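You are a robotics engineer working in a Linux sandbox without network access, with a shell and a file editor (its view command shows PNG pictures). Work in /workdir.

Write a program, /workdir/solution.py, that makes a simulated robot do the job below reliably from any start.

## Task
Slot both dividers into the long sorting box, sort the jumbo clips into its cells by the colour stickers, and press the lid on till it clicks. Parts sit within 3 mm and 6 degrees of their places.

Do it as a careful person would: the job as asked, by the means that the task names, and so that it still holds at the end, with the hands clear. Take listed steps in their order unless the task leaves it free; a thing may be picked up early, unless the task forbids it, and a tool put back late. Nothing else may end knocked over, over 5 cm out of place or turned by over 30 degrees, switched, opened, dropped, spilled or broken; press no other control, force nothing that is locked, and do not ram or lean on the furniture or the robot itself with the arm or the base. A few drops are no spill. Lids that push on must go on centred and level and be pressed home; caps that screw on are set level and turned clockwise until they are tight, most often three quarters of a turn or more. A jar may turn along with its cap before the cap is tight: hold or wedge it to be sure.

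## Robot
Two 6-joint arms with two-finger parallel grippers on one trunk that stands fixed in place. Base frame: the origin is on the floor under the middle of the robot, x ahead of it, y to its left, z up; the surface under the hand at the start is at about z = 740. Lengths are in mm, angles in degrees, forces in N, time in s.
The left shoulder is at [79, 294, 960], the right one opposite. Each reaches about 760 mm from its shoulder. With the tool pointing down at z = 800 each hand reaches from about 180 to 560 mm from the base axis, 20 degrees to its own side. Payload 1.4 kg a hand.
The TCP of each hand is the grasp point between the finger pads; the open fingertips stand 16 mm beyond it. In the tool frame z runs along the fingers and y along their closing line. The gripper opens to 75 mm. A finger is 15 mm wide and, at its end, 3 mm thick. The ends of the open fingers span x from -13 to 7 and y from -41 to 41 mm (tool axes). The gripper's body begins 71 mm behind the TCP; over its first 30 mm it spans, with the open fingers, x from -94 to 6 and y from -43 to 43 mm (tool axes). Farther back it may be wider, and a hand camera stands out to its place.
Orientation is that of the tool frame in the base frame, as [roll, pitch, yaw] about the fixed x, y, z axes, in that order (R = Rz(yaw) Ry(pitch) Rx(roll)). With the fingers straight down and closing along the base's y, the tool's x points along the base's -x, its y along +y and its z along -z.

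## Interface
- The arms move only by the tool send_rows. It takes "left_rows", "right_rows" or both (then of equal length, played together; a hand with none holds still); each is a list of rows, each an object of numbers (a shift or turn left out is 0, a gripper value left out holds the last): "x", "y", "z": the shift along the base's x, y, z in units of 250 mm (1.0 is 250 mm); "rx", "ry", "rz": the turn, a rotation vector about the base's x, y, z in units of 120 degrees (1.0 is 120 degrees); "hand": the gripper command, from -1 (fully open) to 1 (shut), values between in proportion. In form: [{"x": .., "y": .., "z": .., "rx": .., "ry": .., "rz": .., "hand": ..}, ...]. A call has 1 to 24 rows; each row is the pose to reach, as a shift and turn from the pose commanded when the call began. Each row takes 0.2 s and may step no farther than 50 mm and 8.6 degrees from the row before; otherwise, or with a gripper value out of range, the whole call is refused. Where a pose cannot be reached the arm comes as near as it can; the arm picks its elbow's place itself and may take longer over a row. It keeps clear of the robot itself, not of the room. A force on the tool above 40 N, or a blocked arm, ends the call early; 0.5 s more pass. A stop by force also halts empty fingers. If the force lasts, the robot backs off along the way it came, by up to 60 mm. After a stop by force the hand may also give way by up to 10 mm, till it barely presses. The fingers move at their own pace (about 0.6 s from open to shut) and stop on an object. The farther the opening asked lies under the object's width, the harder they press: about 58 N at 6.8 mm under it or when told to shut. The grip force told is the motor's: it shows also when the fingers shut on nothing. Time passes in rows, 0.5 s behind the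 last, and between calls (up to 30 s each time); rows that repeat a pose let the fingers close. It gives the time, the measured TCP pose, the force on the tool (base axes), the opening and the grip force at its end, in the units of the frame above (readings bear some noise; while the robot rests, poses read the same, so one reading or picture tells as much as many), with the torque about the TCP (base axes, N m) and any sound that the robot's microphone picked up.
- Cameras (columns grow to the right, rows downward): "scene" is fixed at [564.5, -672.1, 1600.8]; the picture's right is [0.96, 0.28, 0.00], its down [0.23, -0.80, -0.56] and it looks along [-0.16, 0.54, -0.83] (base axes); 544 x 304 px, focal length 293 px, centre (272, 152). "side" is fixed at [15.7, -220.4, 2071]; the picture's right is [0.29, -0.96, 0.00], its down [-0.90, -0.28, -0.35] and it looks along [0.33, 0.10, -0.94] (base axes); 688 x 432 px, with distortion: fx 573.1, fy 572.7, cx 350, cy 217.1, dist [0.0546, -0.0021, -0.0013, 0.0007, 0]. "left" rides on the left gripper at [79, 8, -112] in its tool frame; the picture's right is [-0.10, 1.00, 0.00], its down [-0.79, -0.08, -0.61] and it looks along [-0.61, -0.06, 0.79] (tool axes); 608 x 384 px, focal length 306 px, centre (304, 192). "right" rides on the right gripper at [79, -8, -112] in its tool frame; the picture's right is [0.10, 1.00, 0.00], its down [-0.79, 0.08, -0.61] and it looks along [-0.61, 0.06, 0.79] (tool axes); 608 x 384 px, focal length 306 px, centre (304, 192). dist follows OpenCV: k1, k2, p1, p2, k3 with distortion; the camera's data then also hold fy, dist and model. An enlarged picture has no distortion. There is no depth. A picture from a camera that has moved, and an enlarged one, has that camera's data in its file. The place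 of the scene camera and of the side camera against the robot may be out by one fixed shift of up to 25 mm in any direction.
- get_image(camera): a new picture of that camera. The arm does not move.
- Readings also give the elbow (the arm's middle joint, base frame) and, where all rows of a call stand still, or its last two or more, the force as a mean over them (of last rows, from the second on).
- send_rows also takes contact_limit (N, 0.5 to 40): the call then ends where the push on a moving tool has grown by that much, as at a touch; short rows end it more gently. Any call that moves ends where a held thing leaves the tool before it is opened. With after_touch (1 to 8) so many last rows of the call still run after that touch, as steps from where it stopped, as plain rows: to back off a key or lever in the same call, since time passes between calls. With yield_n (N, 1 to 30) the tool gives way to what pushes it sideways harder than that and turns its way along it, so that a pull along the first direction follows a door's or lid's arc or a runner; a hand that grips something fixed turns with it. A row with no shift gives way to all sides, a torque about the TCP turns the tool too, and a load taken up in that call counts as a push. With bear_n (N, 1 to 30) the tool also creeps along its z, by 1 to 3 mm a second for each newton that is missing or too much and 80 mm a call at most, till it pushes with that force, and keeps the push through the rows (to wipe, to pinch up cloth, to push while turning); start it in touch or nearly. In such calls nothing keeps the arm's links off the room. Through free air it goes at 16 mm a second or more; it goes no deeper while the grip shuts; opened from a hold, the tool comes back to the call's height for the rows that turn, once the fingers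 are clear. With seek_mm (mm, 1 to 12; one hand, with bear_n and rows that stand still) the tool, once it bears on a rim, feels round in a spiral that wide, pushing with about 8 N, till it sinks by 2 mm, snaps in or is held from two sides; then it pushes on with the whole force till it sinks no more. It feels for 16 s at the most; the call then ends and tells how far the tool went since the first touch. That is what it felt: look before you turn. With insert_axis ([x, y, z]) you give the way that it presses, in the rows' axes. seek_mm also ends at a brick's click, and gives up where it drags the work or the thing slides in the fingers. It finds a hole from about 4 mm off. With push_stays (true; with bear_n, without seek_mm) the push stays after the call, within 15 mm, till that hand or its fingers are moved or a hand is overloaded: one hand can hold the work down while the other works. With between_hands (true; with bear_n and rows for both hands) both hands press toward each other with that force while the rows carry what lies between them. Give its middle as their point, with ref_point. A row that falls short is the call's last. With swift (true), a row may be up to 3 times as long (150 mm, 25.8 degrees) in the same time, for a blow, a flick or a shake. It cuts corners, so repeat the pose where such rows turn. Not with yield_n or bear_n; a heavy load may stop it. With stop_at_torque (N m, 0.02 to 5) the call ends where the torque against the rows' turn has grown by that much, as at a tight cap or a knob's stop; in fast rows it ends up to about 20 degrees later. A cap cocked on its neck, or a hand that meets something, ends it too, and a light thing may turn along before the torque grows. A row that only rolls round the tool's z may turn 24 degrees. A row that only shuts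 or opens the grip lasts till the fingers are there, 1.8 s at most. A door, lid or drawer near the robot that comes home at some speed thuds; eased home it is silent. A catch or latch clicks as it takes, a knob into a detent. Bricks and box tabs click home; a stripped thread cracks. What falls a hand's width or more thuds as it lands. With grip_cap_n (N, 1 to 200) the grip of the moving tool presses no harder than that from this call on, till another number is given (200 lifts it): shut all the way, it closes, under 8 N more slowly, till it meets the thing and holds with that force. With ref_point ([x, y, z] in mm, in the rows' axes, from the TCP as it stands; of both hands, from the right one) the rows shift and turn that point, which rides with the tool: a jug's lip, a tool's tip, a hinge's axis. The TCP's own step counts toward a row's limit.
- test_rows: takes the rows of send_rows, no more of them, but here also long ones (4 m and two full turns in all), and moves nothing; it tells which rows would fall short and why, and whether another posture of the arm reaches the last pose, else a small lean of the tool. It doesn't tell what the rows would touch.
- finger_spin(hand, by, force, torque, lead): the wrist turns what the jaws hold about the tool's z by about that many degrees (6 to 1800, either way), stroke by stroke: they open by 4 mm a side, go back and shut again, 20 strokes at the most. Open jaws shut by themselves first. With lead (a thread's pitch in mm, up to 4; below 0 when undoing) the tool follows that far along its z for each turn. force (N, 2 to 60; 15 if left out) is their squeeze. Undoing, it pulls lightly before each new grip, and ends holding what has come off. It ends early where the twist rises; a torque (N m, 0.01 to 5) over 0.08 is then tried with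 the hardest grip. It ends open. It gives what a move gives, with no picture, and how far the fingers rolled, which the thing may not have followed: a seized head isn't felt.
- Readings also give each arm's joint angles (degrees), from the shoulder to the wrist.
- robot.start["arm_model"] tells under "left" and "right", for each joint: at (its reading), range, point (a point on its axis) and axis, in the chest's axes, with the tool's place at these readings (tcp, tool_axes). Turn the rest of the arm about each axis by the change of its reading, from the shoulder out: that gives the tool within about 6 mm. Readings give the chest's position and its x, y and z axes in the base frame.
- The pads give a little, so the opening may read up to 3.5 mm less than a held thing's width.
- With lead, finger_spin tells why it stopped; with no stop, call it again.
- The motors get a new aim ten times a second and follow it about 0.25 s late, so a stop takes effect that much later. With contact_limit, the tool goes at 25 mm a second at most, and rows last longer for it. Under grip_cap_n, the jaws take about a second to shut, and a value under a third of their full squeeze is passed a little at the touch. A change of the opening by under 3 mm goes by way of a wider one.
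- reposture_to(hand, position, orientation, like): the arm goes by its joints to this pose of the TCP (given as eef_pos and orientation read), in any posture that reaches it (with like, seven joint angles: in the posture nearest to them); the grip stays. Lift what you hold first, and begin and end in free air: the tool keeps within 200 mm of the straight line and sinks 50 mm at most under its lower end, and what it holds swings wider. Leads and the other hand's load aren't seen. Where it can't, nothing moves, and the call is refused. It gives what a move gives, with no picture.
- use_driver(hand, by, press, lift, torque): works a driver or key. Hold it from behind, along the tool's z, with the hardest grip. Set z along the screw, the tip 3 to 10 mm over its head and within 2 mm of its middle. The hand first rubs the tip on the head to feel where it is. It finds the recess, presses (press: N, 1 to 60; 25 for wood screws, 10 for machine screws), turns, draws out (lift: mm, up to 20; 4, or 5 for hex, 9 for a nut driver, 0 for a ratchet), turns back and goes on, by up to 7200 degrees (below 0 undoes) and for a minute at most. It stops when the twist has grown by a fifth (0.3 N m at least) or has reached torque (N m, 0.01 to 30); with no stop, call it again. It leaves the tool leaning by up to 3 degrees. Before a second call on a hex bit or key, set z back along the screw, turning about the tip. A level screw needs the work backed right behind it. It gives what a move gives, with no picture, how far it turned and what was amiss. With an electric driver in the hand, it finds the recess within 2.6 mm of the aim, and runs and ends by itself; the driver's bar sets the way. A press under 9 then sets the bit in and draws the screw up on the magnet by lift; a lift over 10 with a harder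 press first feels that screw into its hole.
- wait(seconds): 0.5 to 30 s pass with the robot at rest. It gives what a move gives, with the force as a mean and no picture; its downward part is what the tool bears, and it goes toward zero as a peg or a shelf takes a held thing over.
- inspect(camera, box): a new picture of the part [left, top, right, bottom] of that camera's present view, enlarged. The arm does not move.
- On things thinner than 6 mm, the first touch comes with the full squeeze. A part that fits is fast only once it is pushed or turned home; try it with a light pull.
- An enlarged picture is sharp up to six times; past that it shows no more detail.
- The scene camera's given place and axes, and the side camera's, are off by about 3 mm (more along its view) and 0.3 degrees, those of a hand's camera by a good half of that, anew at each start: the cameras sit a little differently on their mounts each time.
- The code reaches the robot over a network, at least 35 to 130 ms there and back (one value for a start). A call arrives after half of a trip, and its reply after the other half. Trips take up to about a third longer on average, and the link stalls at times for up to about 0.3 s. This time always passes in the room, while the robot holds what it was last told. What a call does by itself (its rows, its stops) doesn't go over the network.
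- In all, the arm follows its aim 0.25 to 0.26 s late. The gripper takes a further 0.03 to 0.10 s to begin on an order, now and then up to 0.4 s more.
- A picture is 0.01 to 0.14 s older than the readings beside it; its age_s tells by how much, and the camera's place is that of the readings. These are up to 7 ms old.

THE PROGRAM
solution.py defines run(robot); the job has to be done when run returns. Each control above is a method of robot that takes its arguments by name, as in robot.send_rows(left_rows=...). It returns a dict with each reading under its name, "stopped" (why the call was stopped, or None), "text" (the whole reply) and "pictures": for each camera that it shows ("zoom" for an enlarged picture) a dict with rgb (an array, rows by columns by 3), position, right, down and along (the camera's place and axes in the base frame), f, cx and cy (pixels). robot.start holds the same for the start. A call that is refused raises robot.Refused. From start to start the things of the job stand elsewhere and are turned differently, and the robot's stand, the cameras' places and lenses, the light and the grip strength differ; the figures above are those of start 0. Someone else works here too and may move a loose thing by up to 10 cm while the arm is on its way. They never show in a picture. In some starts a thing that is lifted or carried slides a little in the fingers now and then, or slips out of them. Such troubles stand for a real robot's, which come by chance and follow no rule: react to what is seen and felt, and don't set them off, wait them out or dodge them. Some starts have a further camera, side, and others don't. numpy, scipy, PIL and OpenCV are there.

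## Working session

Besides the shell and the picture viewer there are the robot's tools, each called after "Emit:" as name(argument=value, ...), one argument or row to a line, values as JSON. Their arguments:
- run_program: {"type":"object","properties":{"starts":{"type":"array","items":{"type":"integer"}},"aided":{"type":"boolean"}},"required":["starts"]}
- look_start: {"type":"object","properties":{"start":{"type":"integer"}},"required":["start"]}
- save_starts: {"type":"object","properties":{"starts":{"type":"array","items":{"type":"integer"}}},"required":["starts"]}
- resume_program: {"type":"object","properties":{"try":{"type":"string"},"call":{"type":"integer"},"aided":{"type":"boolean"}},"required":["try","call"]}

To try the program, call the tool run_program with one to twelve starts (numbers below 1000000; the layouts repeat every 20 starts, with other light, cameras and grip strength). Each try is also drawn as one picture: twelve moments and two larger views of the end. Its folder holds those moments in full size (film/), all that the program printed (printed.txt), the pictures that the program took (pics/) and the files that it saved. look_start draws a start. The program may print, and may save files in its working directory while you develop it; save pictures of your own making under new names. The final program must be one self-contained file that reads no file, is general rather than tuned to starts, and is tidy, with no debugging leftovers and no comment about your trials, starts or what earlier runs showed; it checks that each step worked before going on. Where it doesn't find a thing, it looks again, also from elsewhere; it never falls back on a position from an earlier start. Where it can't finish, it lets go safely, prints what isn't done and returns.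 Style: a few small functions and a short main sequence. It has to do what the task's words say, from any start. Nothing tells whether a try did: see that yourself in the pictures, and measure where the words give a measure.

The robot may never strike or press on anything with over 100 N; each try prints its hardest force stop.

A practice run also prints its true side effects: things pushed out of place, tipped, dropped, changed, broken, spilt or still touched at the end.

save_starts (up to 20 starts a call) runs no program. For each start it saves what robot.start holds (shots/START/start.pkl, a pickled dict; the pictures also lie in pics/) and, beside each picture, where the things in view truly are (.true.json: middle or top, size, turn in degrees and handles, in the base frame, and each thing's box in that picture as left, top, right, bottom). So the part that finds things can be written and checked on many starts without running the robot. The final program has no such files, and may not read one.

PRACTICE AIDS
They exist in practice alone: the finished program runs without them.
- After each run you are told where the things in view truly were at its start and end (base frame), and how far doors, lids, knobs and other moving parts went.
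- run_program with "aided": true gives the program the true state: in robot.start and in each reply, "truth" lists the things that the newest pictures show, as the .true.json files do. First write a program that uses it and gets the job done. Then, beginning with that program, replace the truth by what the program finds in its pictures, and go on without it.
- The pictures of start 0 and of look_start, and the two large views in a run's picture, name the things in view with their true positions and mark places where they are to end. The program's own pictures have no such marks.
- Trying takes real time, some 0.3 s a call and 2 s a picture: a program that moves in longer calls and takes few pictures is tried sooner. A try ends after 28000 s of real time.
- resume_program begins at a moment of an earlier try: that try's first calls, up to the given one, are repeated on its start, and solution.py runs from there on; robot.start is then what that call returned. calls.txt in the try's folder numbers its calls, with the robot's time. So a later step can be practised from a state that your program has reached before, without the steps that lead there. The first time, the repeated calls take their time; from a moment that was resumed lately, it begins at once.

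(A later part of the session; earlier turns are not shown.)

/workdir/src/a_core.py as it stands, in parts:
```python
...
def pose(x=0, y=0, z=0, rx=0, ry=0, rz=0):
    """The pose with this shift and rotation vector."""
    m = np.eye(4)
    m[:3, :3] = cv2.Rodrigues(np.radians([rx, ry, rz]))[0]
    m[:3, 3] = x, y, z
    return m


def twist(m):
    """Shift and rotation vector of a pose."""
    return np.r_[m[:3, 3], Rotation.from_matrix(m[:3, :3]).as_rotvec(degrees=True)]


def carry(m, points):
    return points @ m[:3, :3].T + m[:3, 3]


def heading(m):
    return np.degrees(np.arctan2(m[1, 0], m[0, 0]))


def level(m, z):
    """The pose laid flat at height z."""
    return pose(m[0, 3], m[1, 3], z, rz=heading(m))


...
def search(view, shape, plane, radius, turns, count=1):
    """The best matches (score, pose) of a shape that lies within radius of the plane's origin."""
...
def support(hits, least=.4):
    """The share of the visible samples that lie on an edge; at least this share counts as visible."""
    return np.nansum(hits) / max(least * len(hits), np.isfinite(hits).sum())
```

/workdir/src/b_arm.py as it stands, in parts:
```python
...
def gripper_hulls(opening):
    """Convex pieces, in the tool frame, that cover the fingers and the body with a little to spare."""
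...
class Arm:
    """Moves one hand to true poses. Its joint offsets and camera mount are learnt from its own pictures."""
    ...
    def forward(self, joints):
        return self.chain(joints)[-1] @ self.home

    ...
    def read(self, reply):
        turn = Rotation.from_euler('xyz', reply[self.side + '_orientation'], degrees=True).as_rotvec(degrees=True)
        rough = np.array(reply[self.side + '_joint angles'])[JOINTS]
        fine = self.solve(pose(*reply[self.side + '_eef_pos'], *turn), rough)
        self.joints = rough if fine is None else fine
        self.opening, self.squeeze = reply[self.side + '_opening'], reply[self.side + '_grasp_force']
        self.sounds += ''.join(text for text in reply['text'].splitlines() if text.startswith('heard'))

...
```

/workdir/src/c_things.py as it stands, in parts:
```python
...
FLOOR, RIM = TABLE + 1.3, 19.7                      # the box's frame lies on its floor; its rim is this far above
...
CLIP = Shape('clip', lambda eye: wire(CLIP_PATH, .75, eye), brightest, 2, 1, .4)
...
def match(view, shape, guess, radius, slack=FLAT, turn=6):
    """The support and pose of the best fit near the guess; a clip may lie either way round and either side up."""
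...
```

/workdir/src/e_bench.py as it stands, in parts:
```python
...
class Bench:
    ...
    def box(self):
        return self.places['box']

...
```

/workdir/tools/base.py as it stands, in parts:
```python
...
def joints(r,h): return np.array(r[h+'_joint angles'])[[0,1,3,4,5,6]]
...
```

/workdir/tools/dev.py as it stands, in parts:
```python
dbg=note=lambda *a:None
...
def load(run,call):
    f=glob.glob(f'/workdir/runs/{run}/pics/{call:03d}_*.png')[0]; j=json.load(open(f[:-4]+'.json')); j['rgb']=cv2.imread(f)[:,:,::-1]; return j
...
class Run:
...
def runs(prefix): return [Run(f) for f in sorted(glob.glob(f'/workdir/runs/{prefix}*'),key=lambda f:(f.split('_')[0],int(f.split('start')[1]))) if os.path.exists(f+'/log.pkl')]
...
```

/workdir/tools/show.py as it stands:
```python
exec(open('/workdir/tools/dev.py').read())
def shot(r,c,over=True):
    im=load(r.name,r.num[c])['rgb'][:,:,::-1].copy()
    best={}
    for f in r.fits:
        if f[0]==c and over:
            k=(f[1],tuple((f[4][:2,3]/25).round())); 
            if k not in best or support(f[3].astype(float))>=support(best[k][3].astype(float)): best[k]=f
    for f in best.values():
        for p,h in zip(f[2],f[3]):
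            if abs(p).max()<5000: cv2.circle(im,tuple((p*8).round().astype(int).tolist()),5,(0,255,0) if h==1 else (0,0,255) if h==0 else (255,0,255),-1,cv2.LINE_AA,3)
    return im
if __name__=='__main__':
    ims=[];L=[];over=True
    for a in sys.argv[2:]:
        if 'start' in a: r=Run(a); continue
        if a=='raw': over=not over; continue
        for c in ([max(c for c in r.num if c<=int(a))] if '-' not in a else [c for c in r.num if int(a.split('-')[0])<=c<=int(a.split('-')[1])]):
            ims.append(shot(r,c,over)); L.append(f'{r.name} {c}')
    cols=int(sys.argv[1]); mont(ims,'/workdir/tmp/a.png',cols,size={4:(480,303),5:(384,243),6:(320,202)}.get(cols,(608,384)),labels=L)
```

```bash
cd /workdir && grep -A9 "find mat" runs/019_start142/dbg.txt | cut -c1-110;  cat > tmp/q.py <<'E'
exec(open('/workdir/tools/dev.py').read())
import re
for r in [Run('019_start142'),Run('019_start143')]:
    d=open(f'/workdir/runs/{r.name}/dbg.txt').read(); c0=int(re.search(r'\[(\d+)\] took 2',d)[1])
    for c in range(c0-2,c0+4):
        n,k,p=r.log[c]; s='left' if 'left_rows' in k else 'right'
        print(c,s,p.get(s+'_eef_pos'),p.get(s+'_opening'),p.get(s+'_wrist_force'),[(t['centre'],t['yaw']) for t in p.get('truth') or [] if 'mat' in t['name']])
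E
python tmp/q.py; awk -F'[][]' '$2>=398 && $2<=480' runs/019_start142/dbg.txt | grep -v miss| cut -c1-110
```

```text
[385] find mat 0.74 [296.97  85.21 742.03   0.82  -0.39 178.15]
[387] see mat 0.99 [ 0.15  0.46 -2.01  0.13  0.67  0.27] 740.99
[389] see mat 0.96 [-0.75 -1.84 -1.65  0.12  0.67 -0.27] 741.35
[389] miss [ 0.29 -3.09 11.84]
[391] see mat 0.98 [-0.15  0.39 -2.    0.12  0.64 -0.02] 741.00
[391] miss [ 0.3   0.52 13.09]
[393] took 24.10 21.70
[401] see clip 1.00 [-4.31 17.27  0.75 -0.56 -0.68 -1.01] 750.75
[401] tint [0.07 0.98]
[401] CLIP 0 0 right [  7.96 -13.98] [212.65  38.7  750.75]
391 right None None None [([294.0, 74.0, 745.0], -92.0)]
392 left [289.0, 70.0, 760.0] 38.1 [-0.5, 1.0, 1.5] [([294.0, 74.0, 745.0], -92.0)]
393 left [288.9, 70.0, 760.0] 24.1 [0.0, 0.3, 3.0] [([294.0, 74.0, 745.0], -92.0)]
394 left [314.2, 71.3, 760.3] 24.1 [-4.8, 2.0, 0.9] [([316.0, 73.0, 745.0], -93.0)]
395 left [319.2, 70.0, 760.0] 32.9 [-3.6, 1.8, 1.3] [([316.0, 73.0, 745.0], -93.0)]
396 left [319.2, 69.4, 806.9] 32.9 [0.9, -0.9, -2.5] [([316.0, 73.0, 745.0], -93.0)]
377 right None None None [([293.0, 156.0, 745.0], -90.0)]
378 left [292.2, 155.4, 759.3] 38.2 [-0.1, -0.6, 1.5] [([293.0, 156.0, 745.0], -90.0)]
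379 left [291.5, 154.3, 758.7] 23.7 [0.0, 0.9, 2.4] [([293.0, 157.0, 745.0], -90.0)]
380 left [316.3, 155.2, 758.8] 23.8 [-2.8, 1.4, 0.8] [([316.0, 156.0, 745.0], -91.0)]
381 left [319.9, 155.9, 758.8] 32.7 [-2.5, 1.7, 1.5] [([316.0, 156.0, 745.0], -91.0)]
382 left [320.4, 154.8, 808.9] 33.1 [-0.2, -0.2, -1.6] [([316.0, 156.0, 745.0], -91.0)]
[401] see clip 1.00 [-4.31 17.27  0.75 -0.56 -0.68 -1.01] 750.75
[401] tint [0.07 0.98]
[401] CLIP 0 0 right [  7.96 -13.98] [212.65  38.7  750.75]
[401] TROUBLE the right arm cannot reach [215.  39. 783.]
[407] see clip 0.99 [-1.56 -3.54 -2.14  0.2  -0.33 -0.52] 747.86
[407] tint [0.11 0.68]
[407] CLIP 3 3 left [ -7.84 -27.95] [230.28 127.18 747.86]
[409] see clip 1.00 [-0.04 -0.37 -0.07 -0.01 -0.02 -0.15] 747.79
[411] see clip 0.95 [-0.55  0.12  0.36  0.03  0.13  0.08] 748.16
[413] see clip 0.99 [-0.3  -0.19 -0.12 -0.01  0.19 -0.02] 748.04
[414] short 4.54
[415] took 10.10 15.10
[418] see box 0.40 [-18.05 -12.26  -0.18  -0.09   0.19   0.31] 741.12
[419] see clip 0.90 [-5.2   0.8  -0.26  2.99 -1.03  0.14] 796.64
[420] see box 0.36 [-0.21  0.22 -0.2   0.15  0.35  0.18] 741.10
[420] TROUBLE drop_clip the box is not where it was
[423] see box 0.34 [ 1.65  0.69 -0.49 -0.06  0.01 -0.51] 740.81
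[425] find box 0.78 [ 287.62 -140.54  741.9    -0.2    -0.15   52.75]
[427] find box 0.84 [ 286.74 -139.92  741.68   -0.22   -0.01   52.99]
[429] see box 0.69 [ 0.02 -1.16 -0.07  0.15  0.73 -0.12] 741.23
[430] see clip 0.80 [-4.85  0.85 -0.06  3.88 -1.3   0.21] 798.97
[431] see box 0.65 [-0.28  0.33  1.93  0.07  0.57  0.38] 743.23
[433] see box 0.52 [-1.86  0.16 -0.04 -0.27  0.45 -0.15] 741.26
[435] see box 0.56 [ 0.07  0.23  0.03 -0.28  0.44 -0.03] 741.33
[437] see box 0.58 [-0.05 -0.04  0.03 -0.34  0.38  0.03] 741.33
[442] see box 0.64 [ 0.56 -0.6   1.19 -0.16  0.49 -0.37] 742.49
[443] perched 0.62 18.60
[448] find box 0.75 [ 265.06 -151.41  741.6     0.15    0.38   52.52]
[455] see clip 0.40 [-3.85 -0.38 -2.06 -0.07 -0.03  0.35] 745.94
[458] see clip 0.97 [ 0.42 -0.81 -0.61 -0.16 -0.93  3.99] 747.39
[458] tint [0.06 0.98]
[458] hint 0.92 0 [214.91  40.12]
[472] see clip 1.00 [-2.39  1.9   0.57 -0.28 -0.58 -0.08] 750.57
[472] tint [0.07 0.97]
[472] CLIP 0 0 right [14.98 -6.96] [212.43  38.34 750.57]
[474] see clip 0.98 [-0.17  1.05 -0.17 -0.03 -0.09  0.27] 750.40
[476] see clip 0.95 [-0.53 -0.33  0.83 -0.05 -0.19  0.  ] 751.24
[477] short 7.57
[478] took 0.30 16.50
[478] TROUBLE the right hand has no hold
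```

```bash
cd /workdir && awk -F'[][]' '($2>=404 && $2<=416) || ($2>=448 && $2<=463)' runs/019_start155/dbg.txt | cut -c1-110; awk -F'[][]' '($2>=400 && $2<=407)' runs/019_start151/dbg.txt | cut -c1-110; rm -f tmp/a.png; python tools/show.py 3 019_start151 407 482 019_start155 411 458 019_start142 420 474
```

```text
[404] perched 0.55 23.49
[409] see clip 0.96 [  4.03 -10.73  -1.19   0.04  -0.86   4.27] 748.81
[409] tint [0.13 1.  ]
[409] CLIP 0 0 left [ 14.85 -19.89] [583.74  71.27 748.81]
[411] see clip 0.95 [-1.4   1.24  0.87 -0.07 -0.3   0.27] 749.68
[413] see clip 0.96 [-0.26 -0.42 -0.5  -0.07 -0.19 -0.34] 749.18
[413] miss [-0.39  0.96 11.97]
[414] short 9.18
[415] took 0.10 40.20
[415] TROUBLE the left hand has no hold
[450] see clip 0.96 [  2.8  -12.18  -0.2   -0.01  -0.75   1.19] 749.80
[450] tint [0.13 1.  ]
[450] CLIP 0 0 left [ 14.85 -19.89] [590.65  70.47 749.8 ]
[452] see clip 0.96 [-0.84  0.14  0.72 -0.08 -0.35  0.24] 750.52
[454] see clip 0.83 [-0.39 -1.19  0.12 -0.02 -0.07  0.03] 750.64
[454] miss [ 1.13 -1.83  8.88]
[456] see clip 0.96 [ 0.91  0.35 -0.77 -0.05 -0.16 -0.42] 749.87
[456] miss [ 1.66  0.41 13.77]
[458] see clip 0.98 [ 0.23  0.17 -0.31 -0.08 -0.24  0.07] 749.56
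[458] miss [ 1.53  2.89 11.88]
[460] see clip 0.97 [-0.72 -0.28  0.22 -0.06 -0.26  0.12] 749.78
[460] miss [-1.57 -0.67 13.77]
[461] short 9.29
[462] took 0.00 14.60
[462] TROUBLE the left hand has no hold
[402] see box 0.73 [-0.72  0.18  3.93  0.26  0.59 -0.02] 745.23
[403] perched 0.54 25.73
[406] see clip 0.30 [-17.46  -7.42   3.13   0.03  -0.15   3.09] 753.13
[407] see clip 0.56 [-39.74  -8.91   2.07   0.09  -0.02   6.15] 752.07
[407] TROUBLE the clip is not where it was
```

View /workdir/tmp/a.png

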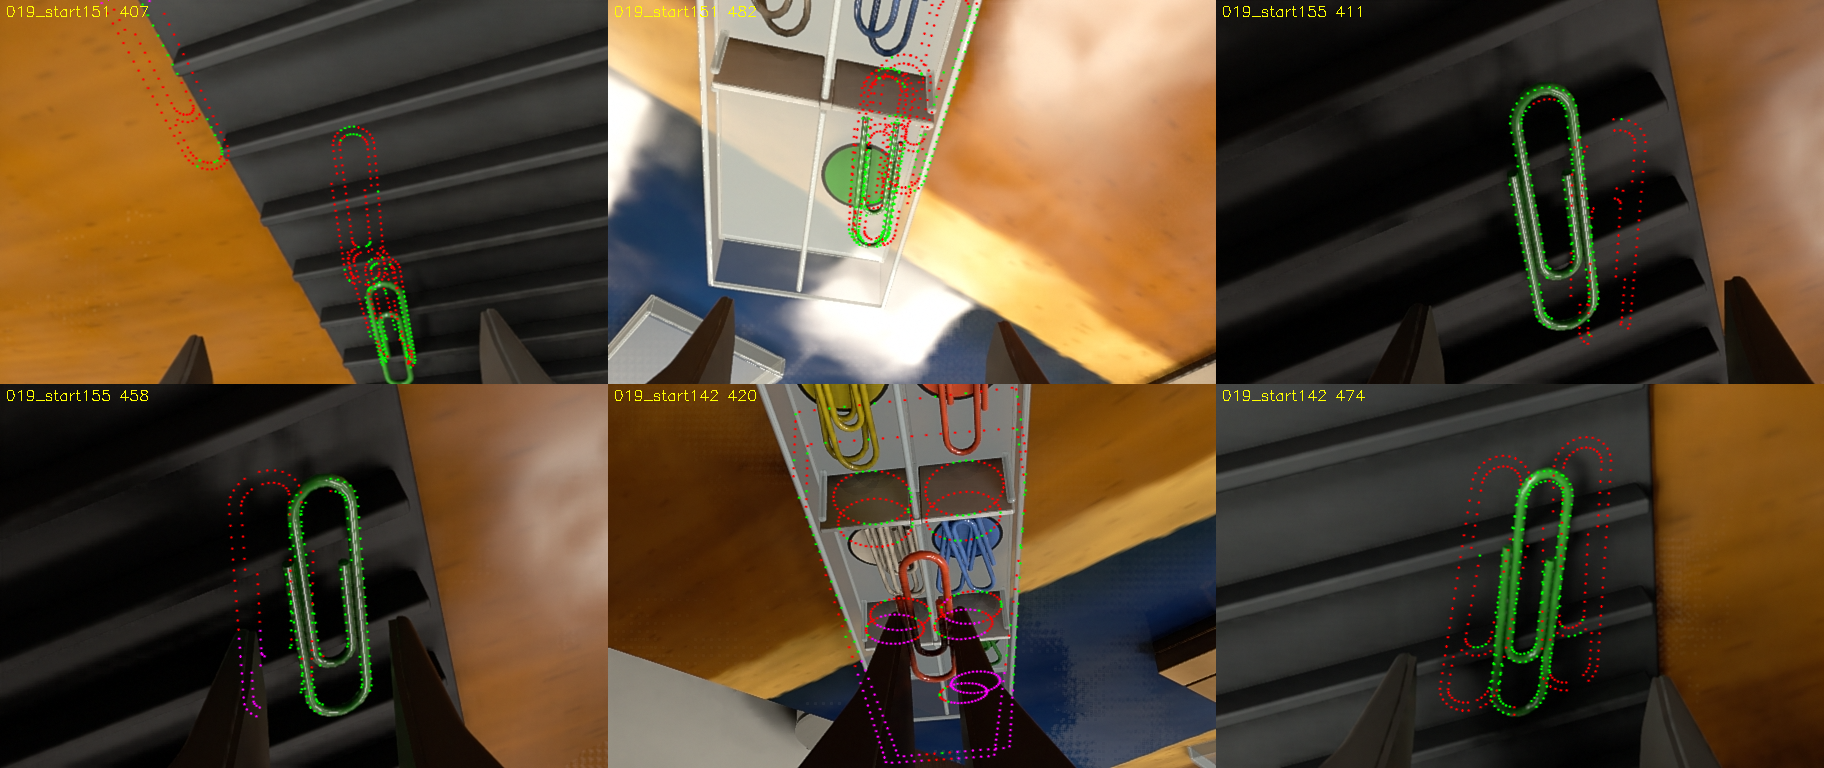

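```bash
cd /workdir && cat > tmp/id.py <<'E'
exec(open('/workdir/tools/dev.py').read())
import re
D={}
for r in runs('015')+runs('018')+runs('019'):
    d=open(f'/workdir/runs/{r.name}/dbg.txt').read()
    class R: start=r.log[0][2]
    arms={s:Arm(R,s) for s in ('left','right')}; state={}
    want={int(m[1]):(m[2],float(m[3])) for m in re.finditer(r'\[(\d+)\] see (box|clip) (\S+)',d)}
    ccal=int(re.search(r'\[(\d+)\] turns',d)[1]); way={s:np.zeros(6) for s in arms}
    for c,(n,k,p) in enumerate(r.log):
        if n=='send_rows':
            s='left' if 'left_rows' in k else 'right'; a=arms[s]; old=a.joints; a.read(p); way[s]=a.joints-old; state[s]=len(k[s+'_rows'])
        if c in want:
            s=k['camera']; a=arms[s]; name,sh=want[c]
            if sh<(.9 if name=='clip' else .7): continue
            f=max((f for f in r.fits if f[0]==c and f[1]==name),key=lambda f:support(f[3].astype(float)))
            if name=='clip' and f[4][2,3]>770: continue
            T=[t for t in p['truth'] if ('sorting box' if name=='box' else 'clip') in t['name']]
            if not T: continue
            t=min(T,key=lambda t:norm(t['centre']-f[4][:3,3]))
            if norm(t['centre']-f[4][:3,3])>(22 if name=='clip' else 60): continue
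            tool=np.linalg.lstsq(np.c_[np.vstack(gripper_hulls(a.opening)),np.ones(56)],np.c_[np.vstack(r.views[c][1]),np.ones(56)],rcond=None)[0].T
            D.setdefault((r.name[-3:],s),dict(arm=(a.zero,a.points,a.axes,a.home),rows=[]))['rows'].append(dict(c=c,name=name,q=a.joints.copy(),way=way[s].copy(),nrows=state.get(s),seen=inv(tool)@f[4],mount=inv(tool)@f[5],cal=c<=ccal,true=pose(*t['centre'][:2],FLOOR if name=='box' else 750.75,rz=t['yaw']),est=f[4]))
pickle.dump(D,open('tmp/id.pkl','wb'))
for k,v in D.items():
    if k[0]>'140': E=np.array([x['est'][:3,3]-x['true'][:3,3] for x in v['rows'] if not x['cal']]); print(k,len(E),len(E) and np.percentile(E,[5,95],axis=0).round().ravel())
E
python tmp/id.py; grep -h "calibrated\|turns" runs/019_start1{42,51}/dbg.txt | cut -c1-120
```

```text
('141', 'right') 21 [-4. -2. -0. -3. -0.  1.]
('141', 'left') 0 0
('142', 'right') 110 [-14.  -3.  -4.  -8.   4.   1.]
('142', 'left') 4 [ 2.  4. -3.  2.  5. -3.]
('143', 'right') 54 [-5.  3. -6.  4. 12.  3.]
('143', 'left') 44 [-4. -0. -5. -2.  3.  0.]
('146', 'right') 45 [ 2. -0. -3.  5.  5.  2.]
('146', 'left') 0 0
('151', 'right') 72 [ -7. -19.  -2.  11. -10.   3.]
('151', 'left') 8 [29. 13.  3. 30. 14.  4.]
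('154', 'right') 101 [  6. -13.  -0.  18.  -6.   3.]
('154', 'left') 12 [19.  4. -4. 20.  6. -2.]
('155', 'right') 107 [ -6. -10.  -1.   3.  -1.   2.]
('155', 'left') 11 [ -6. -11.  -2.  -4.  -8.  -1.]
('156', 'right') 102 [-1.  3. -1.  7.  8.  2.]
('156', 'left') 10 [ -7. -10.  -4.  -6.  -7.  -1.]
[36] calibrated right True [-0.   -0.38  1.14  1.88  1.35 -0.18] [ 259.71 -149.65  741.54   -0.07   -0.21   52.55] [ 60.
[51] calibrated left True [-0.    0.35 -0.2   0.87  1.78 -1.72] [ 272.17 -144.08  741.01   -0.19    0.36   51.18] [ 71.2
[51] turns [-0.08 -1.58] [ 259.92 -149.94  741.3     0.      0.     51.18]
[36] calibrated right True [ 0.    0.14  0.47  2.88 -0.81  5.47] [ 433.47 -125.32  742.11    0.16   -0.19  109.17] [122.
[50] calibrated left True [-0.   -0.36 -0.16 -2.    0.52 -0.76] [ 461.71 -134.    741.62   -0.34    0.5   108.95] [132.3
[50] turns [-3.59 -2.35] [ 443.87 -150.52  741.3     0.      0.    108.95]
```

```bash
cd /workdir && cat > tmp/id2.py <<'E'
exec(open('/workdir/tools/dev.py').read())
D=pickle.load(open('tmp/id.pkl','rb'))
def arm(v):
    a=Arm.__new__(Arm); a.zero,a.points,a.axes,a.home=v['arm']; return a
def err(a,x,off,m=np.eye(4)):
    e=a.forward(x['q']+off)@m@x['seen']; n=e[:3,2]*np.sign(e[2,2])
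    return np.r_[e[:3,3]-x['true'][:3,3],np.degrees(n[:2]),(heading(e)-heading(x['true'])+90)%180-90]
if __name__=='__main__':
  for k,v in sorted(D.items(),key=lambda kv:(kv[0][1],int(kv[0][0])%20)):
    R=v['rows']; C=[x for x in R if x['name']=='clip']
    if len(C)<6: continue
    R=[x for x in R if x['cal']]+C[::max(1,len(C)//14)]+[x for x in R if x['name']=='box' and not x['cal']][::6]; a=arm(v)
    W=np.array([[1,1,1,3,3,2] if x['cal'] else [1,1,.5,0,0,1] for x in R])
    f=lambda o:np.r_[o/4,(np.array([err(a,x,o) for x in R])*W).ravel()]
    o=least_squares(f,np.zeros(6),loss='soft_l1').x; E=np.array([err(a,x,o) for x in R])
    tip=np.array([carry(a.forward(x['q']+o),np.array([0,0,0.]))-a.forward(x['q'])[:3,3] for x in R])
    print(k[0],k[1][0],len(R),o.round(1),'rms',E.std(0).round(1),'tcp',tip.mean(0).round())
E
python tmp/id2.py
```

```text
100 l 26 [-0.5  0.8 -1.6  2.2 -0.2  2.6] rms [1.5 1.1 2.  0.3 0.1 0.4] tcp [-0.  4.  0.]
120 l 29 [-0.6  0.8 -1.6  2.  -0.4  2.7] rms [1.6 2.2 2.2 0.4 0.2 0.3] tcp [-0.  4.  0.]
122 l 14 [ 0.3  0.8 -1.1  1.5  2.3 -0.4] rms [0.5 0.8 1.6 0.1 0.2 0.2] tcp [ 4.  4. -2.]
123 l 23 [ 0.1  0.2 -0.2  0.3  0.3 -5.4] rms [0.9 1.3 2.3 0.2 0.3 0.3] tcp [ 3.  1. -1.]
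143 l 28 [ 0.2  0.  -0.3  0.5  0.5 -5. ] rms [0.7 1.1 2.3 0.1 0.2 0.4] tcp [3. 1. 1.]
104 l 22 [ 0.2 -0.5  0.6 -0.8 -0.3 -4.1] rms [0.8 1.6 1.8 0.2 0.2 0.3] tcp [ 2. -2.  2.]
124 l 25 [-0.  -0.4  0.2 -0.4 -0.8 -4.2] rms [0.8 1.9 1.7 0.2 0.2 0.3] tcp [ 3. -1.  3.]
126 l 18 [-1.2 -1.2  1.8 -0.7 -2.  -0.4] rms [0.7 2.2 0.8 0.1 0.3 0.3] tcp [0. 6. 2.]
154 l 15 [ 0.1 -2.8  3.6 -3.4 -0.5 -2.2] rms [2.1 3.9 3.  0.1 0.2 0.2] tcp [ 1. -1.  7.]
135 l 21 [-1.3 -1.5  2.9 -1.4 -2.3 -2.2] rms [0.7 0.9 1.1 0.1 0.6 0.3] tcp [0. 7. 0.]
155 l 14 [-1.2 -1.3  2.2 -0.8 -2.  -1.8] rms [0.9 0.8 0.9 0.1 0.5 0.4] tcp [-0.  8.  0.]
136 l 20 [-0.7 -0.  -0.3  1.4 -0.1 -0.7] rms [1.6 0.9 2.1 0.1 0.3 0.3] tcp [-1.  7.  0.]
156 l 13 [-0.6  0.1 -0.5  1.4  0.1 -0.4] rms [1.5 0.6 1.6 0.2 0.2 0.1] tcp [-0.  6.  1.]
100 r 29 [-0.3  0.6 -1.   1.3  0.6  1.4] rms [1.  1.2 0.9 0.1 0.2 0.3] tcp [ 0. -4. -2.]
120 r 37 [-0.5  0.8 -1.6  2.1  0.   1.5] rms [1.8 1.4 3.6 0.3 0.3 0.3] tcp [ 0. -4. -0.]
101 r 27 [-0.2  0.3 -0.5  0.8  0.9 -1.2] rms [1.1 2.2 0.9 0.2 0.3 0.4] tcp [ 1. -4. -1.]
102 r 27 [-1.2  1.5 -1.5  2.7  1.4 -0.6] rms [1.3 2.  1.6 0.3 0.2 0.3] tcp [  6. -12.  -4.]
122 r 26 [-1.4  2.1 -2.9  4.5  1.2 -0.8] rms [1.7 2.7 2.4 0.3 0.3 0.3] tcp [  7. -12.  -2.]
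142 r 31 [-1.2  1.6 -2.2  3.7  1.6 -0.7] rms [1.8 2.7 2.2 0.4 0.4 0.3] tcp [  6. -12.  -1.]
103 r 29 [-0.1  0.5 -0.5  0.2 -0.2  1.3] rms [0.7 0.9 1.5 0.2 0.3 0.2] tcp [-0.  1. -2.]
123 r 28 [ 0.1 -0.5 -0.6  0.7 -0.2  1.1] rms [1.4 1.1 4.2 0.3 0.3 0.2] tcp [-2.  0.  5.]
143 r 22 [-0.1  0.   0.1 -0.5 -0.4  1.4] rms [1.8 1.2 4.6 0.4 0.4 0.3] tcp [-0.  2. -1.]
104 r 37 [-0.3  0.3 -0.4  0.4 -0.2 -1.7] rms [0.9 1.6 1.  0.2 0.2 0.3] tcp [ 2. -2. -0.]
124 r 25 [-0.2  0.3 -0.9  0.6 -0.4 -1.8] rms [1.1 1.4 3.9 0.3 0.3 0.4] tcp [ 2. -0.  1.]
105 r 27 [-1.5  1.4 -2.   2.7 -1.3 -4.6] rms [1.1 3.3 1.1 0.3 0.3 0.3] tcp [  4. -10.  -3.]
106 r 28 [ 0.3 -0.1 -0.1 -0.   0.8  0.1] rms [0.7 1.1 1.2 0.3 0.3 0.3] tcp [1. 1. 2.]
126 r 27 [ 0.2 -0.4  0.2 -0.2  0.8  0.2] rms [0.9 1.6 3.2 0.3 0.3 0.4] tcp [ 1. -0.  2.]
146 r 24 [ 0.3 -0.8  0.8 -1.   0.8 -0. ] rms [0.6 1.3 3.8 0.3 0.3 0.4] tcp [1. 1. 2.]
108 r 29 [-1.1  0.6 -0.9  1.7 -0.6  0.9] rms [1.1 2.5 0.7 0.1 0.3 0.3] tcp [-0. -4. -1.]
151 r 25 [-1.8  2.3 -3.5  4.9 -1.1  3.8] rms [1.8 3.  1.5 0.4 0.4 0.4] tcp [ -0. -14.  -5.]
154 r 33 [-0.2 -0.2  0.3 -0.4 -0.3 -0.1] rms [0.9 0.9 1.7 0.2 0.4 0.7] tcp [1. 0. 1.]
135 r 29 [-1.5  1.4 -2.4  3.4 -1.6 -0.3] rms [1.9 2.7 0.8 0.2 0.3 0.8] tcp [-0. -9. -2.]
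155 r 35 [-1.6  1.1 -1.8  2.9 -1.6 -0.3] rms [1.7 3.2 0.9 0.3 0.3 0.3] tcp [ -0. -10.  -2.]
136 r 25 [ 0.2 -0.5  0.6 -0.9  0.3 -2.1] rms [1.  1.  2.6 0.3 0.3 0.9] tcp [2. 1. 1.]
156 r 35 [ 0.  -0.5  0.6 -0.8  0.  -2.1] rms [1.  1.1 2.5 0.3 0.4 1. ] tcp [2. 0. 1.]
137 r 35 [-0.6 -0.3  0.2 -0.2 -2.2 -1.5] rms [1.1 1.6 3.6 0.3 0.4 0.3] tcp [-0.  1.  1.]
```

```bash
cd /workdir && cat > tmp/id3.py <<'E'
__name__='x'; exec(open('/workdir/tmp/id2.py').read())
for k,v in sorted(D.items(),key=lambda kv:(kv[0][1],int(kv[0][0])%20)):
    R=v['rows']; C=[x for x in R if x['name']=='clip' and norm(x['seen'][:3,3])<120]
    if len(C)<6 or k[0]<'120': continue
    R=[x for x in R if x['cal']]+C[::max(1,len(C)//14)]+[x for x in R if x['name']=='box' and not x['cal']][::8]; a=arm(v)
    W=np.array([[1,1,1,3,3,2] if x['cal'] else [1,1,.7,0,0,1] for x in R])
    f=lambda o:np.r_[o/np.repeat([1,1,8,5],3),(np.array([err(a,x,o[:6],pose(*o[6:])) for x in R])*W).ravel()]
    o=least_squares(f,np.zeros(12),loss='soft_l1').x; E=np.array([err(a,x,o[:6],pose(*o[6:])) for x in R])
    print(k[0],k[1][0],o[:6].round(1),o[6:].round(1),'rms',E.std(0).round(1),'clipz %.1f'%np.mean([e[2] for e,x in zip(E,R) if x['name']=='clip']))
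E
python tmp/id3.py
```

```text
120 l [-0.6  0.5 -0.7  1.  -0.4  0.1] [ 0.9 -2.  -1.9 -0.1  0.8 -2.6] rms [0.8 1.4 2.  0.4 0.7 0.3] clipz -0.5
122 l [-0.3  1.1 -0.6  0.2  1.5 -0. ] [-0.6 -1.9 -3.2 -0.7  0.6  1.1] rms [0.7 0.4 0.6 0.3 0.2 0.3] clipz -0.4
123 l [-0.   1.1 -0.1 -0.6  0.1 -0.2] [-1.9  3.7 -6.6 -0.2  0.7  5.4] rms [0.9 1.1 1.3 0.4 0.4 0.3] clipz -1.0
143 l [-0.   1.  -0.6  0.2  0.2 -0.2] [-1.3  3.  -5.1 -0.3 -0.   5.2] rms [0.8 0.9 1.4 0.2 0.2 0.4] clipz -0.6
124 l [-0.3  0.3 -0.3 -0.5 -1.4 -0.2] [ 1.4  1.  -3.3 -0.9 -0.5  4.7] rms [0.7 0.9 1.2 0.2 0.6 0.4] clipz -0.6
126 l [-1.  -0.2  0.6 -0.4 -1.8  0. ] [ 0.8 -0.6 -4.1 -0.4  0.6  0. ] rms [0.5 0.6 0.8 0.3 0.5 0.2] clipz -0.3
154 l [ 0.5  0.2 -0.1 -2.2 -0.4 -0. ] [ 5.6 -4.7 -9.2 -0.7 -1.1  2.1] rms [1.  1.1 1.  0.2 0.4 0.3] clipz 0.0
135 l [-0.4 -0.3  0.9 -0.  -0.9 -0.1] [ 2.2  5.1 -3.3  1.2 -0.3  1. ] rms [0.5 0.9 0.5 0.3 0.4 0.4] clipz 0.1
155 l [-0.6 -0.2  1.2 -0.6 -0.8 -0.1] [ 1.1  3.  -4.9  0.8  0.3  1. ] rms [0.4 0.8 0.6 0.2 0.4 0.5] clipz 0.1
136 l [-0.4  0.4 -0.2  0.6 -0.3 -0. ] [ 0.7  1.2 -4.6 -0.6  0.9  0.3] rms [0.6 0.9 1.8 0.4 0.3 0.4] clipz -0.6
156 l [-0.6  0.1  0.   0.4 -0.4 -0. ] [ 0.2  0.4 -3.  -0.8  0.8  0.1] rms [0.5 0.8 1.4 0.5 0.2 0.2] clipz -0.6
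120 r [-0.3  0.3  0.5 -0.6  1.2  0.1] [ 0.4  4.1 -4.6  0.1  0.3  1.3] rms [0.7 1.3 0.7 0.2 0.3 0.3] clipz -0.2
122 r [-1.2  0.9 -1.7  2.7  3.3  0. ] [ 1.3  5.7  2.9 -1.9  1.5 -0.8] rms [1.7 2.1 0.9 0.6 0.4 0.3] clipz -0.2
142 r [-1.2  0.7 -0.6  1.4  2.6  0. ] [ 0.9  3.9  0.2 -1.1  0.6 -0.8] rms [1.5 2.1 1.2 0.3 0.3 0.4] clipz -0.3
143 r [-0.1  0.6  0.1 -0.9 -0.   0.1] [-0.   2.4 -3.   0.3 -0.8  1. ] rms [0.7 0.6 1.1 0.4 0.2 0.3] clipz 0.1
124 r [-0.2  0.4 -0.1 -0.5  0.  -0.1] [ 0.4  0.1 -2.6  0.4 -0.1 -1.9] rms [0.5 1.  0.5 0.2 0.2 0.2] clipz 0.3
126 r [ 0.3  0.5 -0.3 -0.6  0.6  0. ] [ 0.8  0.2 -5.9  0.5 -0.   0.2] rms [0.5 0.7 1.  0.3 0.2 0.3] clipz 0.1
146 r [ 0.4  0.4 -0.4 -0.4  0.9  0. ] [ 1.5  1.  -3.   0.5 -0.5  0.2] rms [0.4 0.7 0.6 0.3 0.3 0.3] clipz 0.2
151 r [-1.7  1.6 -1.7  3.  -0.8  0.2] [ 1.2  3.6 -1.5 -0.1  0.2  3.4] rms [1.2 2.2 1.  0.4 0.3 0.4] clipz 0.1
154 r [ 0.   0.2  0.1 -0.5  0.1  0. ] [ 0.6  0.1 -2.6 -0.1 -0.6  0.1] rms [0.6 0.8 0.9 0.3 0.5 0.4] clipz 0.5
135 r [-0.9  0.8 -0.6  0.8  0.   0. ] [ 1.2  1.9 -2.6 -1.4  1.1  0.1] rms [1.4 1.6 0.9 0.3 0.9 0.3] clipz 0.1
155 r [-1.1  0.5 -0.1  0.2 -0.3  0. ] [ 1.9  2.3 -2.7 -0.8  1.4 -0.1] rms [1.1 1.6 0.9 0.4 0.8 0.3] clipz 0.0
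136 r [ 0.3  0.1  0.5 -1.3  0.3 -0.1] [ 0.2 -1.2 -4.1  0.7 -0.1 -1.8] rms [0.6 0.7 0.6 0.2 0.2 0.3] clipz 0.0
156 r [ 0.  -0.   0.4 -1.  -0.1 -0.1] [ 0.8 -0.5 -2.7  0.9 -0.5 -2.2] rms [0.6 0.7 0.6 0.3 0.3 0.3] clipz 0.2
137 r [-0.5  0.3  0.5 -1.2 -1.9 -0.1] [ 0.2  0.3 -5.1  0.6 -0.2 -1.7] rms [0.5 0.8 0.8 0.3 0.4 0.3] clipz -0.2
```

```bash
cd /workdir && cat > tmp/id4.py <<'E'
__name__='x'; exec(open('/workdir/tmp/id2.py').read())
def trial(name,sig,zs,tcp,sel):
    out=[]
    for k,v in D.items():
        if not sel(k[0]): continue
        R=v['rows']; cal=[x for x in R if x['cal']]; T=[x for x in R if not x['cal'] and x['name']=='clip']; B=[x for x in R if not x['cal'] and x['name']=='box'][::4]; a=arm(v)
        if len(T)<3 or len(cal)<3: continue
        P=lambda x,r: pose(z=x[9])@a.forward(r['q']+x[:6])@r['seen']
        g=level(P(np.zeros(10),cal[-1]),FLOOR)
        f=lambda x:np.r_[x[:6]/sig,x[9]/zs,(a.forward(cal[-1]['q']+x[:6])-a.forward(cal[-1]['q']))[:3,3]/tcp,np.ravel([twist(inv(g@pose(x[6],x[7],rz=x[8]))@P(x,r))/[1,1,.7,.2,.2,.2] for r in cal])]
        s=least_squares(f,np.zeros(10),loss='soft_l1'); x=s.x; box=level(P(x,cal[-1]),FLOOR); t=cal[-1]['true']
        E=np.array([P(x,r)[:3,3]-r['true'][:3,3] for r in T]); near=np.array([norm(r['seen'][:3,3])<120 for r in T]); e0=box[:3,3]-t[:3,3]
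        Er=np.array([(t@inv(box)@P(x,r))[:3,3]-r['true'][:3,3] for r in T])
        out.append([norm(e0),norm(E[:,:2],axis=1).max(),norm((E-e0)[:,:2],axis=1).max(),norm(Er[:,:2],axis=1).max(),abs(E[near,2]).max(),np.degrees(norm(np.mean([P(x,r)[:2,2] for r in B],0))) if B else 0,abs(s.fun).max()])
    out=np.array(out); print('%-22s'%name,len(out),'mean',out.mean(0).round(1),'max',out.max(0).round(1))
print('box abs, clip abs, shifted, aligned, z, tilt, resid')
for nm,sel in (('old',lambda k:k<'140'),('new',lambda k:k>'140')):
    trial(nm+' A',3,.01,999,sel)
    trial(nm+' z',3,5,999,sel)
    trial(nm+' z tight',np.array([1,.7,.7,2,2,2]),5,999,sel)
    trial(nm+' z tcp4',3,5,4,sel)
    trial(nm+' z tcp2',3,5,2,sel)
    trial(nm+' z tcp4 mid',np.array([1,1,1.5,2,2,3]),5,4,sel)
E
python tmp/id4.py
```

```text
box abs, clip abs, shifted, aligned, z, tilt, resid
old A                  23 mean [7.  9.6 6.2 7.7 3.3 0.4 2.2] max [14.5 17.4 11.3 15.7  6.9  0.8  4.2]
old z                  23 mean [7.  9.6 6.2 7.7 3.3 0.4 2.2] max [14.5 17.4 11.2 15.6  7.1  0.8  4.2]
old z tight            23 mean [6.6 9.4 6.1 7.4 3.3 0.4 2.2] max [14.2 17.3 10.8 15.2  7.   0.8  4.2]
old z tcp4             23 mean [5.1 9.3 6.4 7.5 3.4 0.4 2.3] max [15.4 24.6 11.2 15.3  7.4  0.8  4.1]
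old z tcp2             23 mean [4.7 9.  6.8 7.6 3.7 0.4 2.6] max [14.5 22.8 11.4 15.6  7.9  0.8  4.5]
old z tcp4 mid         23 mean [5.2 8.9 6.2 7.5 3.4 0.4 2.3] max [14.1 20.2 10.1 15.4  7.2  0.8  4.1]
new A                  12 mean [ 8.4 12.3  6.   7.5  3.3  0.2  2.7] max [17.1 20.8 13.  15.2  5.4  0.6  5.6]
new z                  12 mean [ 8.4 12.5  6.2  7.6  3.3  0.2  2.8] max [17.2 20.8 12.5 16.1  5.6  0.6  5.5]
new z tight            12 mean [ 8.2 12.2  6.1  7.3  3.4  0.2  2.9] max [16.7 20.7 12.1 15.4  5.5  0.6  5.4]
new z tcp4             12 mean [ 7.3 11.8  6.2  7.4  3.4  0.2  3. ] max [18.  23.7 12.5 15.7  5.6  0.6  5.5]
new z tcp2             12 mean [ 6.6 11.2  6.6  7.3  3.7  0.2  3.5] max [17.6 24.  12.5 15.6  6.1  0.6  7.5]
new z tcp4 mid         12 mean [ 7.5 11.5  6.   7.3  3.4  0.2  3. ] max [17.5 22.7 12.4 15.5  5.7  0.6  5.5]
```

```bash
cd /workdir && cat > tmp/q.py <<'E'
exec(open('/workdir/tools/dev.py').read())
import re
rows=[]
for r in runs('018')+runs('019'):
    L=open(f'/workdir/runs/{r.name}/dbg.txt').read().split('\n')
    class R: start=r.log[0][2]
    for i,l in enumerate(L):
        if ' CLIP ' in l: m=re.search(r'(left|right) \[(.*?)\]',l); s=m[1]; side,lean=[round(float(x)) for x in m[2].split()]
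        if 'short' in l and 'took' in L[i+1]:
            c=int(re.match(r'\[(\d+)',l)[1]); miss=np.array(L[i-1].split('miss')[1].strip(' []').split(),float)
            T=lambda c:pose(*r.log[c][2][s+'_eef_pos'],*Rotation.from_euler('xyz',r.log[c][2][s+'_orientation'],degrees=True).as_rotvec(degrees=True))@pose(z=16)
            F=level(T(c-2),0)[:3,:3]; d=(T(c)-T(c-2))[:3,3]@F; g=(T(c+1)-T(c))[:3,3]@F
            rows.append((abs(side),r.name[-3:],c,s[0],side,-lean,(miss+d).round(1),g.round(1),L[i+1].split()[2],np.round(np.subtract(r.log[c][2][s+'_wrist_force'],r.log[c-2][2][s+'_wrist_force']))))
for x in sorted(rows,key=first):
    if x[0] or float(x[8])<5: print(*x[1:])
A=np.array([x[6] for x in rows if not x[0] and float(x[8])>5]); print(len(A),np.percentile(A,[0,10,50,90,100],axis=0).T)
E
python tmp/q.py; grep -h "see box" runs/01[89]*/dbg.txt | awk '{print $4}' | sort -n | head -70 | tr '\n' ' '
```

```text
120 299 l 0 20 [ 0.5 -0.9  4.6] [ 0.2 -5.4 -0.1] 0.50 [0. 1. 3.]
123 190 l 0 20 [-0.7  0.   5.4] [-1.  -6.4 -0.2] 0.60 [-1.  1.  4.]
124 233 l 0 20 [0.8 0.1 3.4] [-0.2 -3.5 -0.2] 0.90 [-1.  1.  2.]
124 304 l 0 20 [-0.2  0.9  5.3] [ 1.   5.9 -0.3] 0.80 [-1.  1.  3.]
124 329 l 0 35 [-0.9  0.7  5.6] [-1.4 -6.5  0.6] 0.60 [-3. -0.  2.]
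124 356 l 0 20 [-0.6 -0.5  5.4] [0.8 3.5 0.1] 0.40 [-1.  1.  4.]
135 249 r 0 20 [-0.6  0.3  4. ] [ 0.2 -4.6 -0.3] 0.50 [-1. -0.  3.]
135 417 r 0 20 [0.4 0.2 5. ] [ 0.9 -7.  -0.7] 0.50 [-1. -0.  5.]
137 213 r 0 20 [-0.7  1.   4.8] [ 0.1 -3.  -0.2] 0.90 [1. 1. 2.]
137 259 r 0 20 [-0.1 -0.4  4.4] [ 0.2 -1.8  0. ] 0.40 [4. 6. 0.]
142 167 r 0 35 [0.3 0.  5. ] [-1.2  6.   0.9] 0.90 [-3. -3.  7.]
143 232 l 0 20 [-0.1 -0.1  5. ] [-0.7 -5.7  0. ] 0.50 [-1.  0.  4.]
143 255 l 0 20 [ 0.4 -0.8  4.4] [ 1.3  6.9 -0.2] 1.00 [-1.  0. 11.]
154 420 l 0 28 [ 0.1 -0.6  5.3] [-1.  -5.4 -0.3] 0.80 [-2.  0.  3.]
155 223 r 0 20 [0.5 0.2 3.4] [ 0.2 -3.9 -0.5] 0.60 [-4. -3.  2.]
155 388 r 0 20 [-0.8  0.4  6.1] [ 0.9 -5.2 -0.8] 0.50 [1. 0. 3.]
156 163 r 0 20 [0.7 0.9 4.6] [ 0.8 -7.7  0. ] 0.70 [1. 0. 2.]
120 330 r -8 35 [-2.   1.   6.7] [-0.8  0.2 -0.3] 9.50 [-4. -2.  3.]
120 433 l -8 28 [0.6 4.3 7.2] [ 0.1 -1.  -1.5] 9.80 [15. -7.  3.]
122 164 r 8 20 [-0.   0.1  6.2] [-0.6  3.2 -0.2] 9.80 [ 1. -0.  4.]
122 326 r -8 7 [-0.7  0.7  6.1] [ 0.1 -0.4 -0.5] 10.10 [-1. -0.  2.]
126 297 r -8 28 [-0.3  0.   4.7] [-0.3 -1.  -0.8] 10.40 [-1. -2.  2.]
126 322 r -8 35 [-1.2  0.2  6.7] [-0.6 -0.3 -0.5] 9.50 [4. 2. 2.]
135 324 r -8 28 [-1.   0.8  4.1] [-0.  -0.7 -0.3] 9.90 [-2. -1.  0.]
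135 347 r -8 35 [0.1 0.8 5.6] [-0.7 -0.5 -0.8] 10.60 [4. 2. 1.]
135 400 l 8 28 [-0.6 -0.5  5.2] [ 0.2  1.9 -0.6] 10.20 [-4.  3.  3.]
136 283 r -8 35 [-0.6 -0.6  3.8] [-0.2  3.2 -0.7] 9.90 [-1. -2.  2.]
136 306 r -8 28 [-1.1  1.3  8. ] [-0.2 -0.9 -0.8] 9.80 [10.  6.  2.]
136 331 l 8 28 [-0.4 -0.3  8.5] [-0.   1.8 -0.6] 9.90 [0. 0. 6.]
136 398 l 8 35 [ 0.9 -1.3  5.7] [-0.6  2.3 -0.9] 10.00 [-4.  1.  4.]
136 492 l 8 35 [-0.7  0.6  5.4] [-0.3  1.1 -0.1] 10.20 [-1. -0.  4.]
142 414 l -8 28 [-1.3 -0.7  4.6] [-0.4 -2.3 -0.5] 10.10 [-2.  2.  8.]
151 349 r -8 35 [ 0.4 -1.4  4.6] [ 0.3 -0.2 -0.9] 10.00 [1. 1. 3.]
154 274 r -8 20 [-0.9  0.6  1.7] [0.3 1.5 0.2] 10.10 [-2. -3.  2.]
154 305 r -8 28 [ 0.7 -1.6  5.6] [ 0.2 -0.7 -0.8] 10.00 [5. 2. 2.]
155 319 r -8 28 [-0.4 -1.   3.6] [-0.3  0.9  0.2] 10.20 [-4. -3.  1.]
155 344 r -8 35 [-0.2 -2.4  5.6] [-0.1  0.   0.1] 10.00 [ 1. -0.  3.]
156 282 r -8 35 [0.3 0.6 3.7] [-0.3 -0.9 -0.5] 9.80 [ 1. -2.  0.]
156 303 r -8 35 [ 1.1 -1.4  6.5] [-1.2  2.8  0.1] 9.70 [-5. -4.  1.]
126 370 l -15 20 [ 0.1 -1.1 10.6] [2.1 9.2 7.5] 0.60 [-1.  1.  4.]
142 477 r 15 7 [-0.9  1.3  7.5] [-1.1  2.  -0.3] 0.30 [-0. -2.  4.]
155 414 l 15 20 [-0.5  0.5  9.2] [-0.6 -4.8  1.7] 0.10 [-2.  0.  3.]
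155 461 l 15 20 [-1.6  0.1  9.2] [-1.6 -4.8 -0.5] 0.00 [-2.  0.  5.]
101 [[-2.2 -1.3 -0.3  0.7  2.1]
 [-2.1 -1.1  0.3  1.5  2.7]
 [ 2.3  3.3  4.8  5.9  7. ]]
0.20 0.26 0.27 0.29 0.30 0.31 0.31 0.31 0.32 0.32 0.32 0.33 0.34 0.34 0.34 0.35 0.35 0.36 0.37 0.40 0.43 0.44 0.44 0.44 0.44 0.45 0.46 0.46 0.47 0.47 0.47 0.47 0.48 0.48 0.48 0.49 0.50 0.50 0.51 0.51 0.51 0.51 0.51 0.51 0.51 0.52 0.52 0.52 0.52 0.52 0.52 0.53 0.54 0.54 0.54 0.54 0.54 0.54 0.54 0.54 0.55 0.55 0.55 0.55 0.55 0.55 0.55 0.55 0.55 0.55 
```

```bash
cd /workdir && for f in runs/01[89]*/dbg.txt; do grep -q " LID " $f && echo $f && grep -B2 -A1 " LID " $f | grep "miss\|LID\|TRUE" | sed -e "s/TRUE.*box lid', \(.*\))\]/true \1/" | cut -c1-70 | awk '{printf "%s%s", $0, (/true/?"\n":" ")}' | tr -s ' '; done
```

```text
runs/018_start120/dbg.txt
[672] miss [0.41 0.22 6.15 0.41 0.26 5.62] [675] LID 0.85 [ 0.15 -0.45 -7.28 0.14 -0.37 -5.34] [675] true [421.0, -117.0, 761.0], 175.0, 2, [755.0, 767.0]
[679] LID 0.89 [ 0.05 0.22 -7.32 0.05 0.29 -7.8 ] [679] true [421.0, -118.0, 759.0], 175.0, 0, [755.0, 764.0]
[691] LID 0.96 [-0.14 0.01 -8.06 -0.14 -0.06 -9.82] [691] true [422.0, -117.0, 758.0], 175.0, 0, [754.0, 763.0]
runs/018_start124/dbg.txt
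[449] miss [-0.32 -0.42 6.48 -0.32 -0.59 6.96] [452] LID 0.79 [ 0.9 -0.14 -7.51 0.9 -0.28 -6.37] [452] true [442.0, -106.0, 759.0], -25.0, 0, [755.0, 764.0]
[456] LID 0.91 [ 0.86 -0.08 -6.94 0.86 -0.12 -7.16] [456] true [442.0, -106.0, 759.0], -25.0, 0, [755.0, 764.0]
[461] miss [-1.01 2.5 8.8 ] [468] LID 0.85 [ 0.81 -0.27 -6.77 0.8 -0.23 -7.41] [468] true [443.0, -105.0, 759.0], -25.0, 0, [755.0, 764.0]
runs/018_start137/dbg.txt
[463] miss [-0.31 0.07 6.68 -0.31 -0.14 6.1 ] [466] LID 0.79 [ 0.24 0.3 -7.93 0.23 0.39 -6.7 ] [466] true [339.0, -99.0, 760.0], -32.0, 0, [755.0, 764.0]
[470] LID 0.96 [-0.19 -0.46 -7.58 -0.19 -0.39 -6.93] [470] true [338.0, -101.0, 759.0], -32.0, 0, [755.0, 764.0]
[482] LID 0.97 [-0.45 -0.06 -8.74 -0.46 -0.09 -7.94] [482] true [342.0, -97.0, 758.0], -32.0, 0, [754.0, 763.0]
runs/019_start143/dbg.txt
[482] miss [-0.24 0.36 5.82 -0.25 -0.42 6.02] [485] LID 0.81 [-0.07 -0.43 0.2 -0.07 0.48 0.5 ] [485] true [284.0, -68.0, 767.0], -146.0, 1, [762.0, 772.0]
[503] miss [ 0.22 -0.23 7.09 0.22 -0.31 6.79] [506] LID 0.86 [ 0.17 0.58 -0.38 0.17 0.95 0.62] [506] true [283.0, -67.0, 767.0], -147.0, 1, [761.0, 772.0]
[530] miss [-0.24 0.48 6.54 -0.24 0.8 5.85] [533] LID 0.89 [-0.32 0.07 0.07 -0.32 -0.22 -0.75] [533] true [283.0, -68.0, 766.0], -147.0, 0, [761.0, 771.0]
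[549] miss [ 0.29 -0.45 5.98 0.29 -0.29 5.8 ] [552] LID 0.86 [-0.79 0.37 0.16 -0.79 0.14 -0.23] [552] true [283.0, -68.0, 767.0], -147.0, 0, [762.0, 771.0]
[574] miss [ 0.36 0.24 6.47 0.35 -0.01 5.9 ] [577] LID 0.85 [-0.53 0.24 -0.78 -0.53 0.56 -1.7 ] [577] true [283.0, -68.0, 765.0], -147.0, 1, [760.0, 771.0]
[593] miss [-0.05 0.27 7.19 -0.05 -0.25 6.97] [596] LID 0.94 [-0.33 0.56 0.38 -0.33 0.99 -0.37] [596] true [283.0, -68.0, 767.0], -147.0, 1, [761.0, 772.0]
[639] miss [-0.42 0.15 6.57 -0.42 0.31 6.7 ] [642] LID 0.82 [ 2.63 -0.13 -7.47 2.62 -0.23 -6.81] [642] true [284.0, -68.0, 759.0], -147.0, 0, [755.0, 764.0]
[646] LID 0.97 [-0.38 -0.02 -6.84 -0.38 -0.37 -7.02] [646] true [284.0, -68.0, 759.0], -147.0, 0, [755.0, 764.0]
[651] miss [-0.05 1.2 9.66] [658] LID 0.99 [-0.12 -0.11 -7.03 -0.12 -0.33 -6.7 ] [658] true [285.0, -68.0, 759.0], -147.0, 0, [755.0, 764.0]
runs/019_start154/dbg.txt
[508] miss [ 0.44 -0.52 4.95 0.44 -0.27 4.62] [511] LID 0.75 [ 0.32 0.53 -6.91 0.32 0.31 -6.76] [511] true [444.0, -158.0, 760.0], -86.0, 0, [755.0, 764.0]
[515] LID 0.86 [ 0.35 0.54 -7.32 0.35 0.34 -6.51] [515] true [444.0, -159.0, 759.0], -86.0, 0, [755.0, 764.0]
[527] LID 0.96 [ 2.34 0.16 -7.45 2.34 0.08 -8.18] [527] true [445.0, -158.0, 758.0], -87.0, 0, [754.0, 763.0]
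runs/019_start156/dbg.txt
[489] miss [-0.09 -0.17 6.73 -0.09 -0.46 6.62] [492] LID 0.81 [-0.59 0.07 -7.15 -0.59 0.07 -7.35] [492] true [458.0, -140.0, 760.0], 77.0, 0, [755.0, 764.0]
[496] LID 0.94 [ 0.11 0.16 -7.7 0.11 0.06 -7.14] [496] true [458.0, -140.0, 759.0], 77.0, 0, [755.0, 764.0]
[508] LID 0.98 [ 1.77 0.12 -8.06 1.76 -0.04 -8.84] [508] true [459.0, -140.0, 758.0], 77.0, 0, [754.0, 763.0]
```

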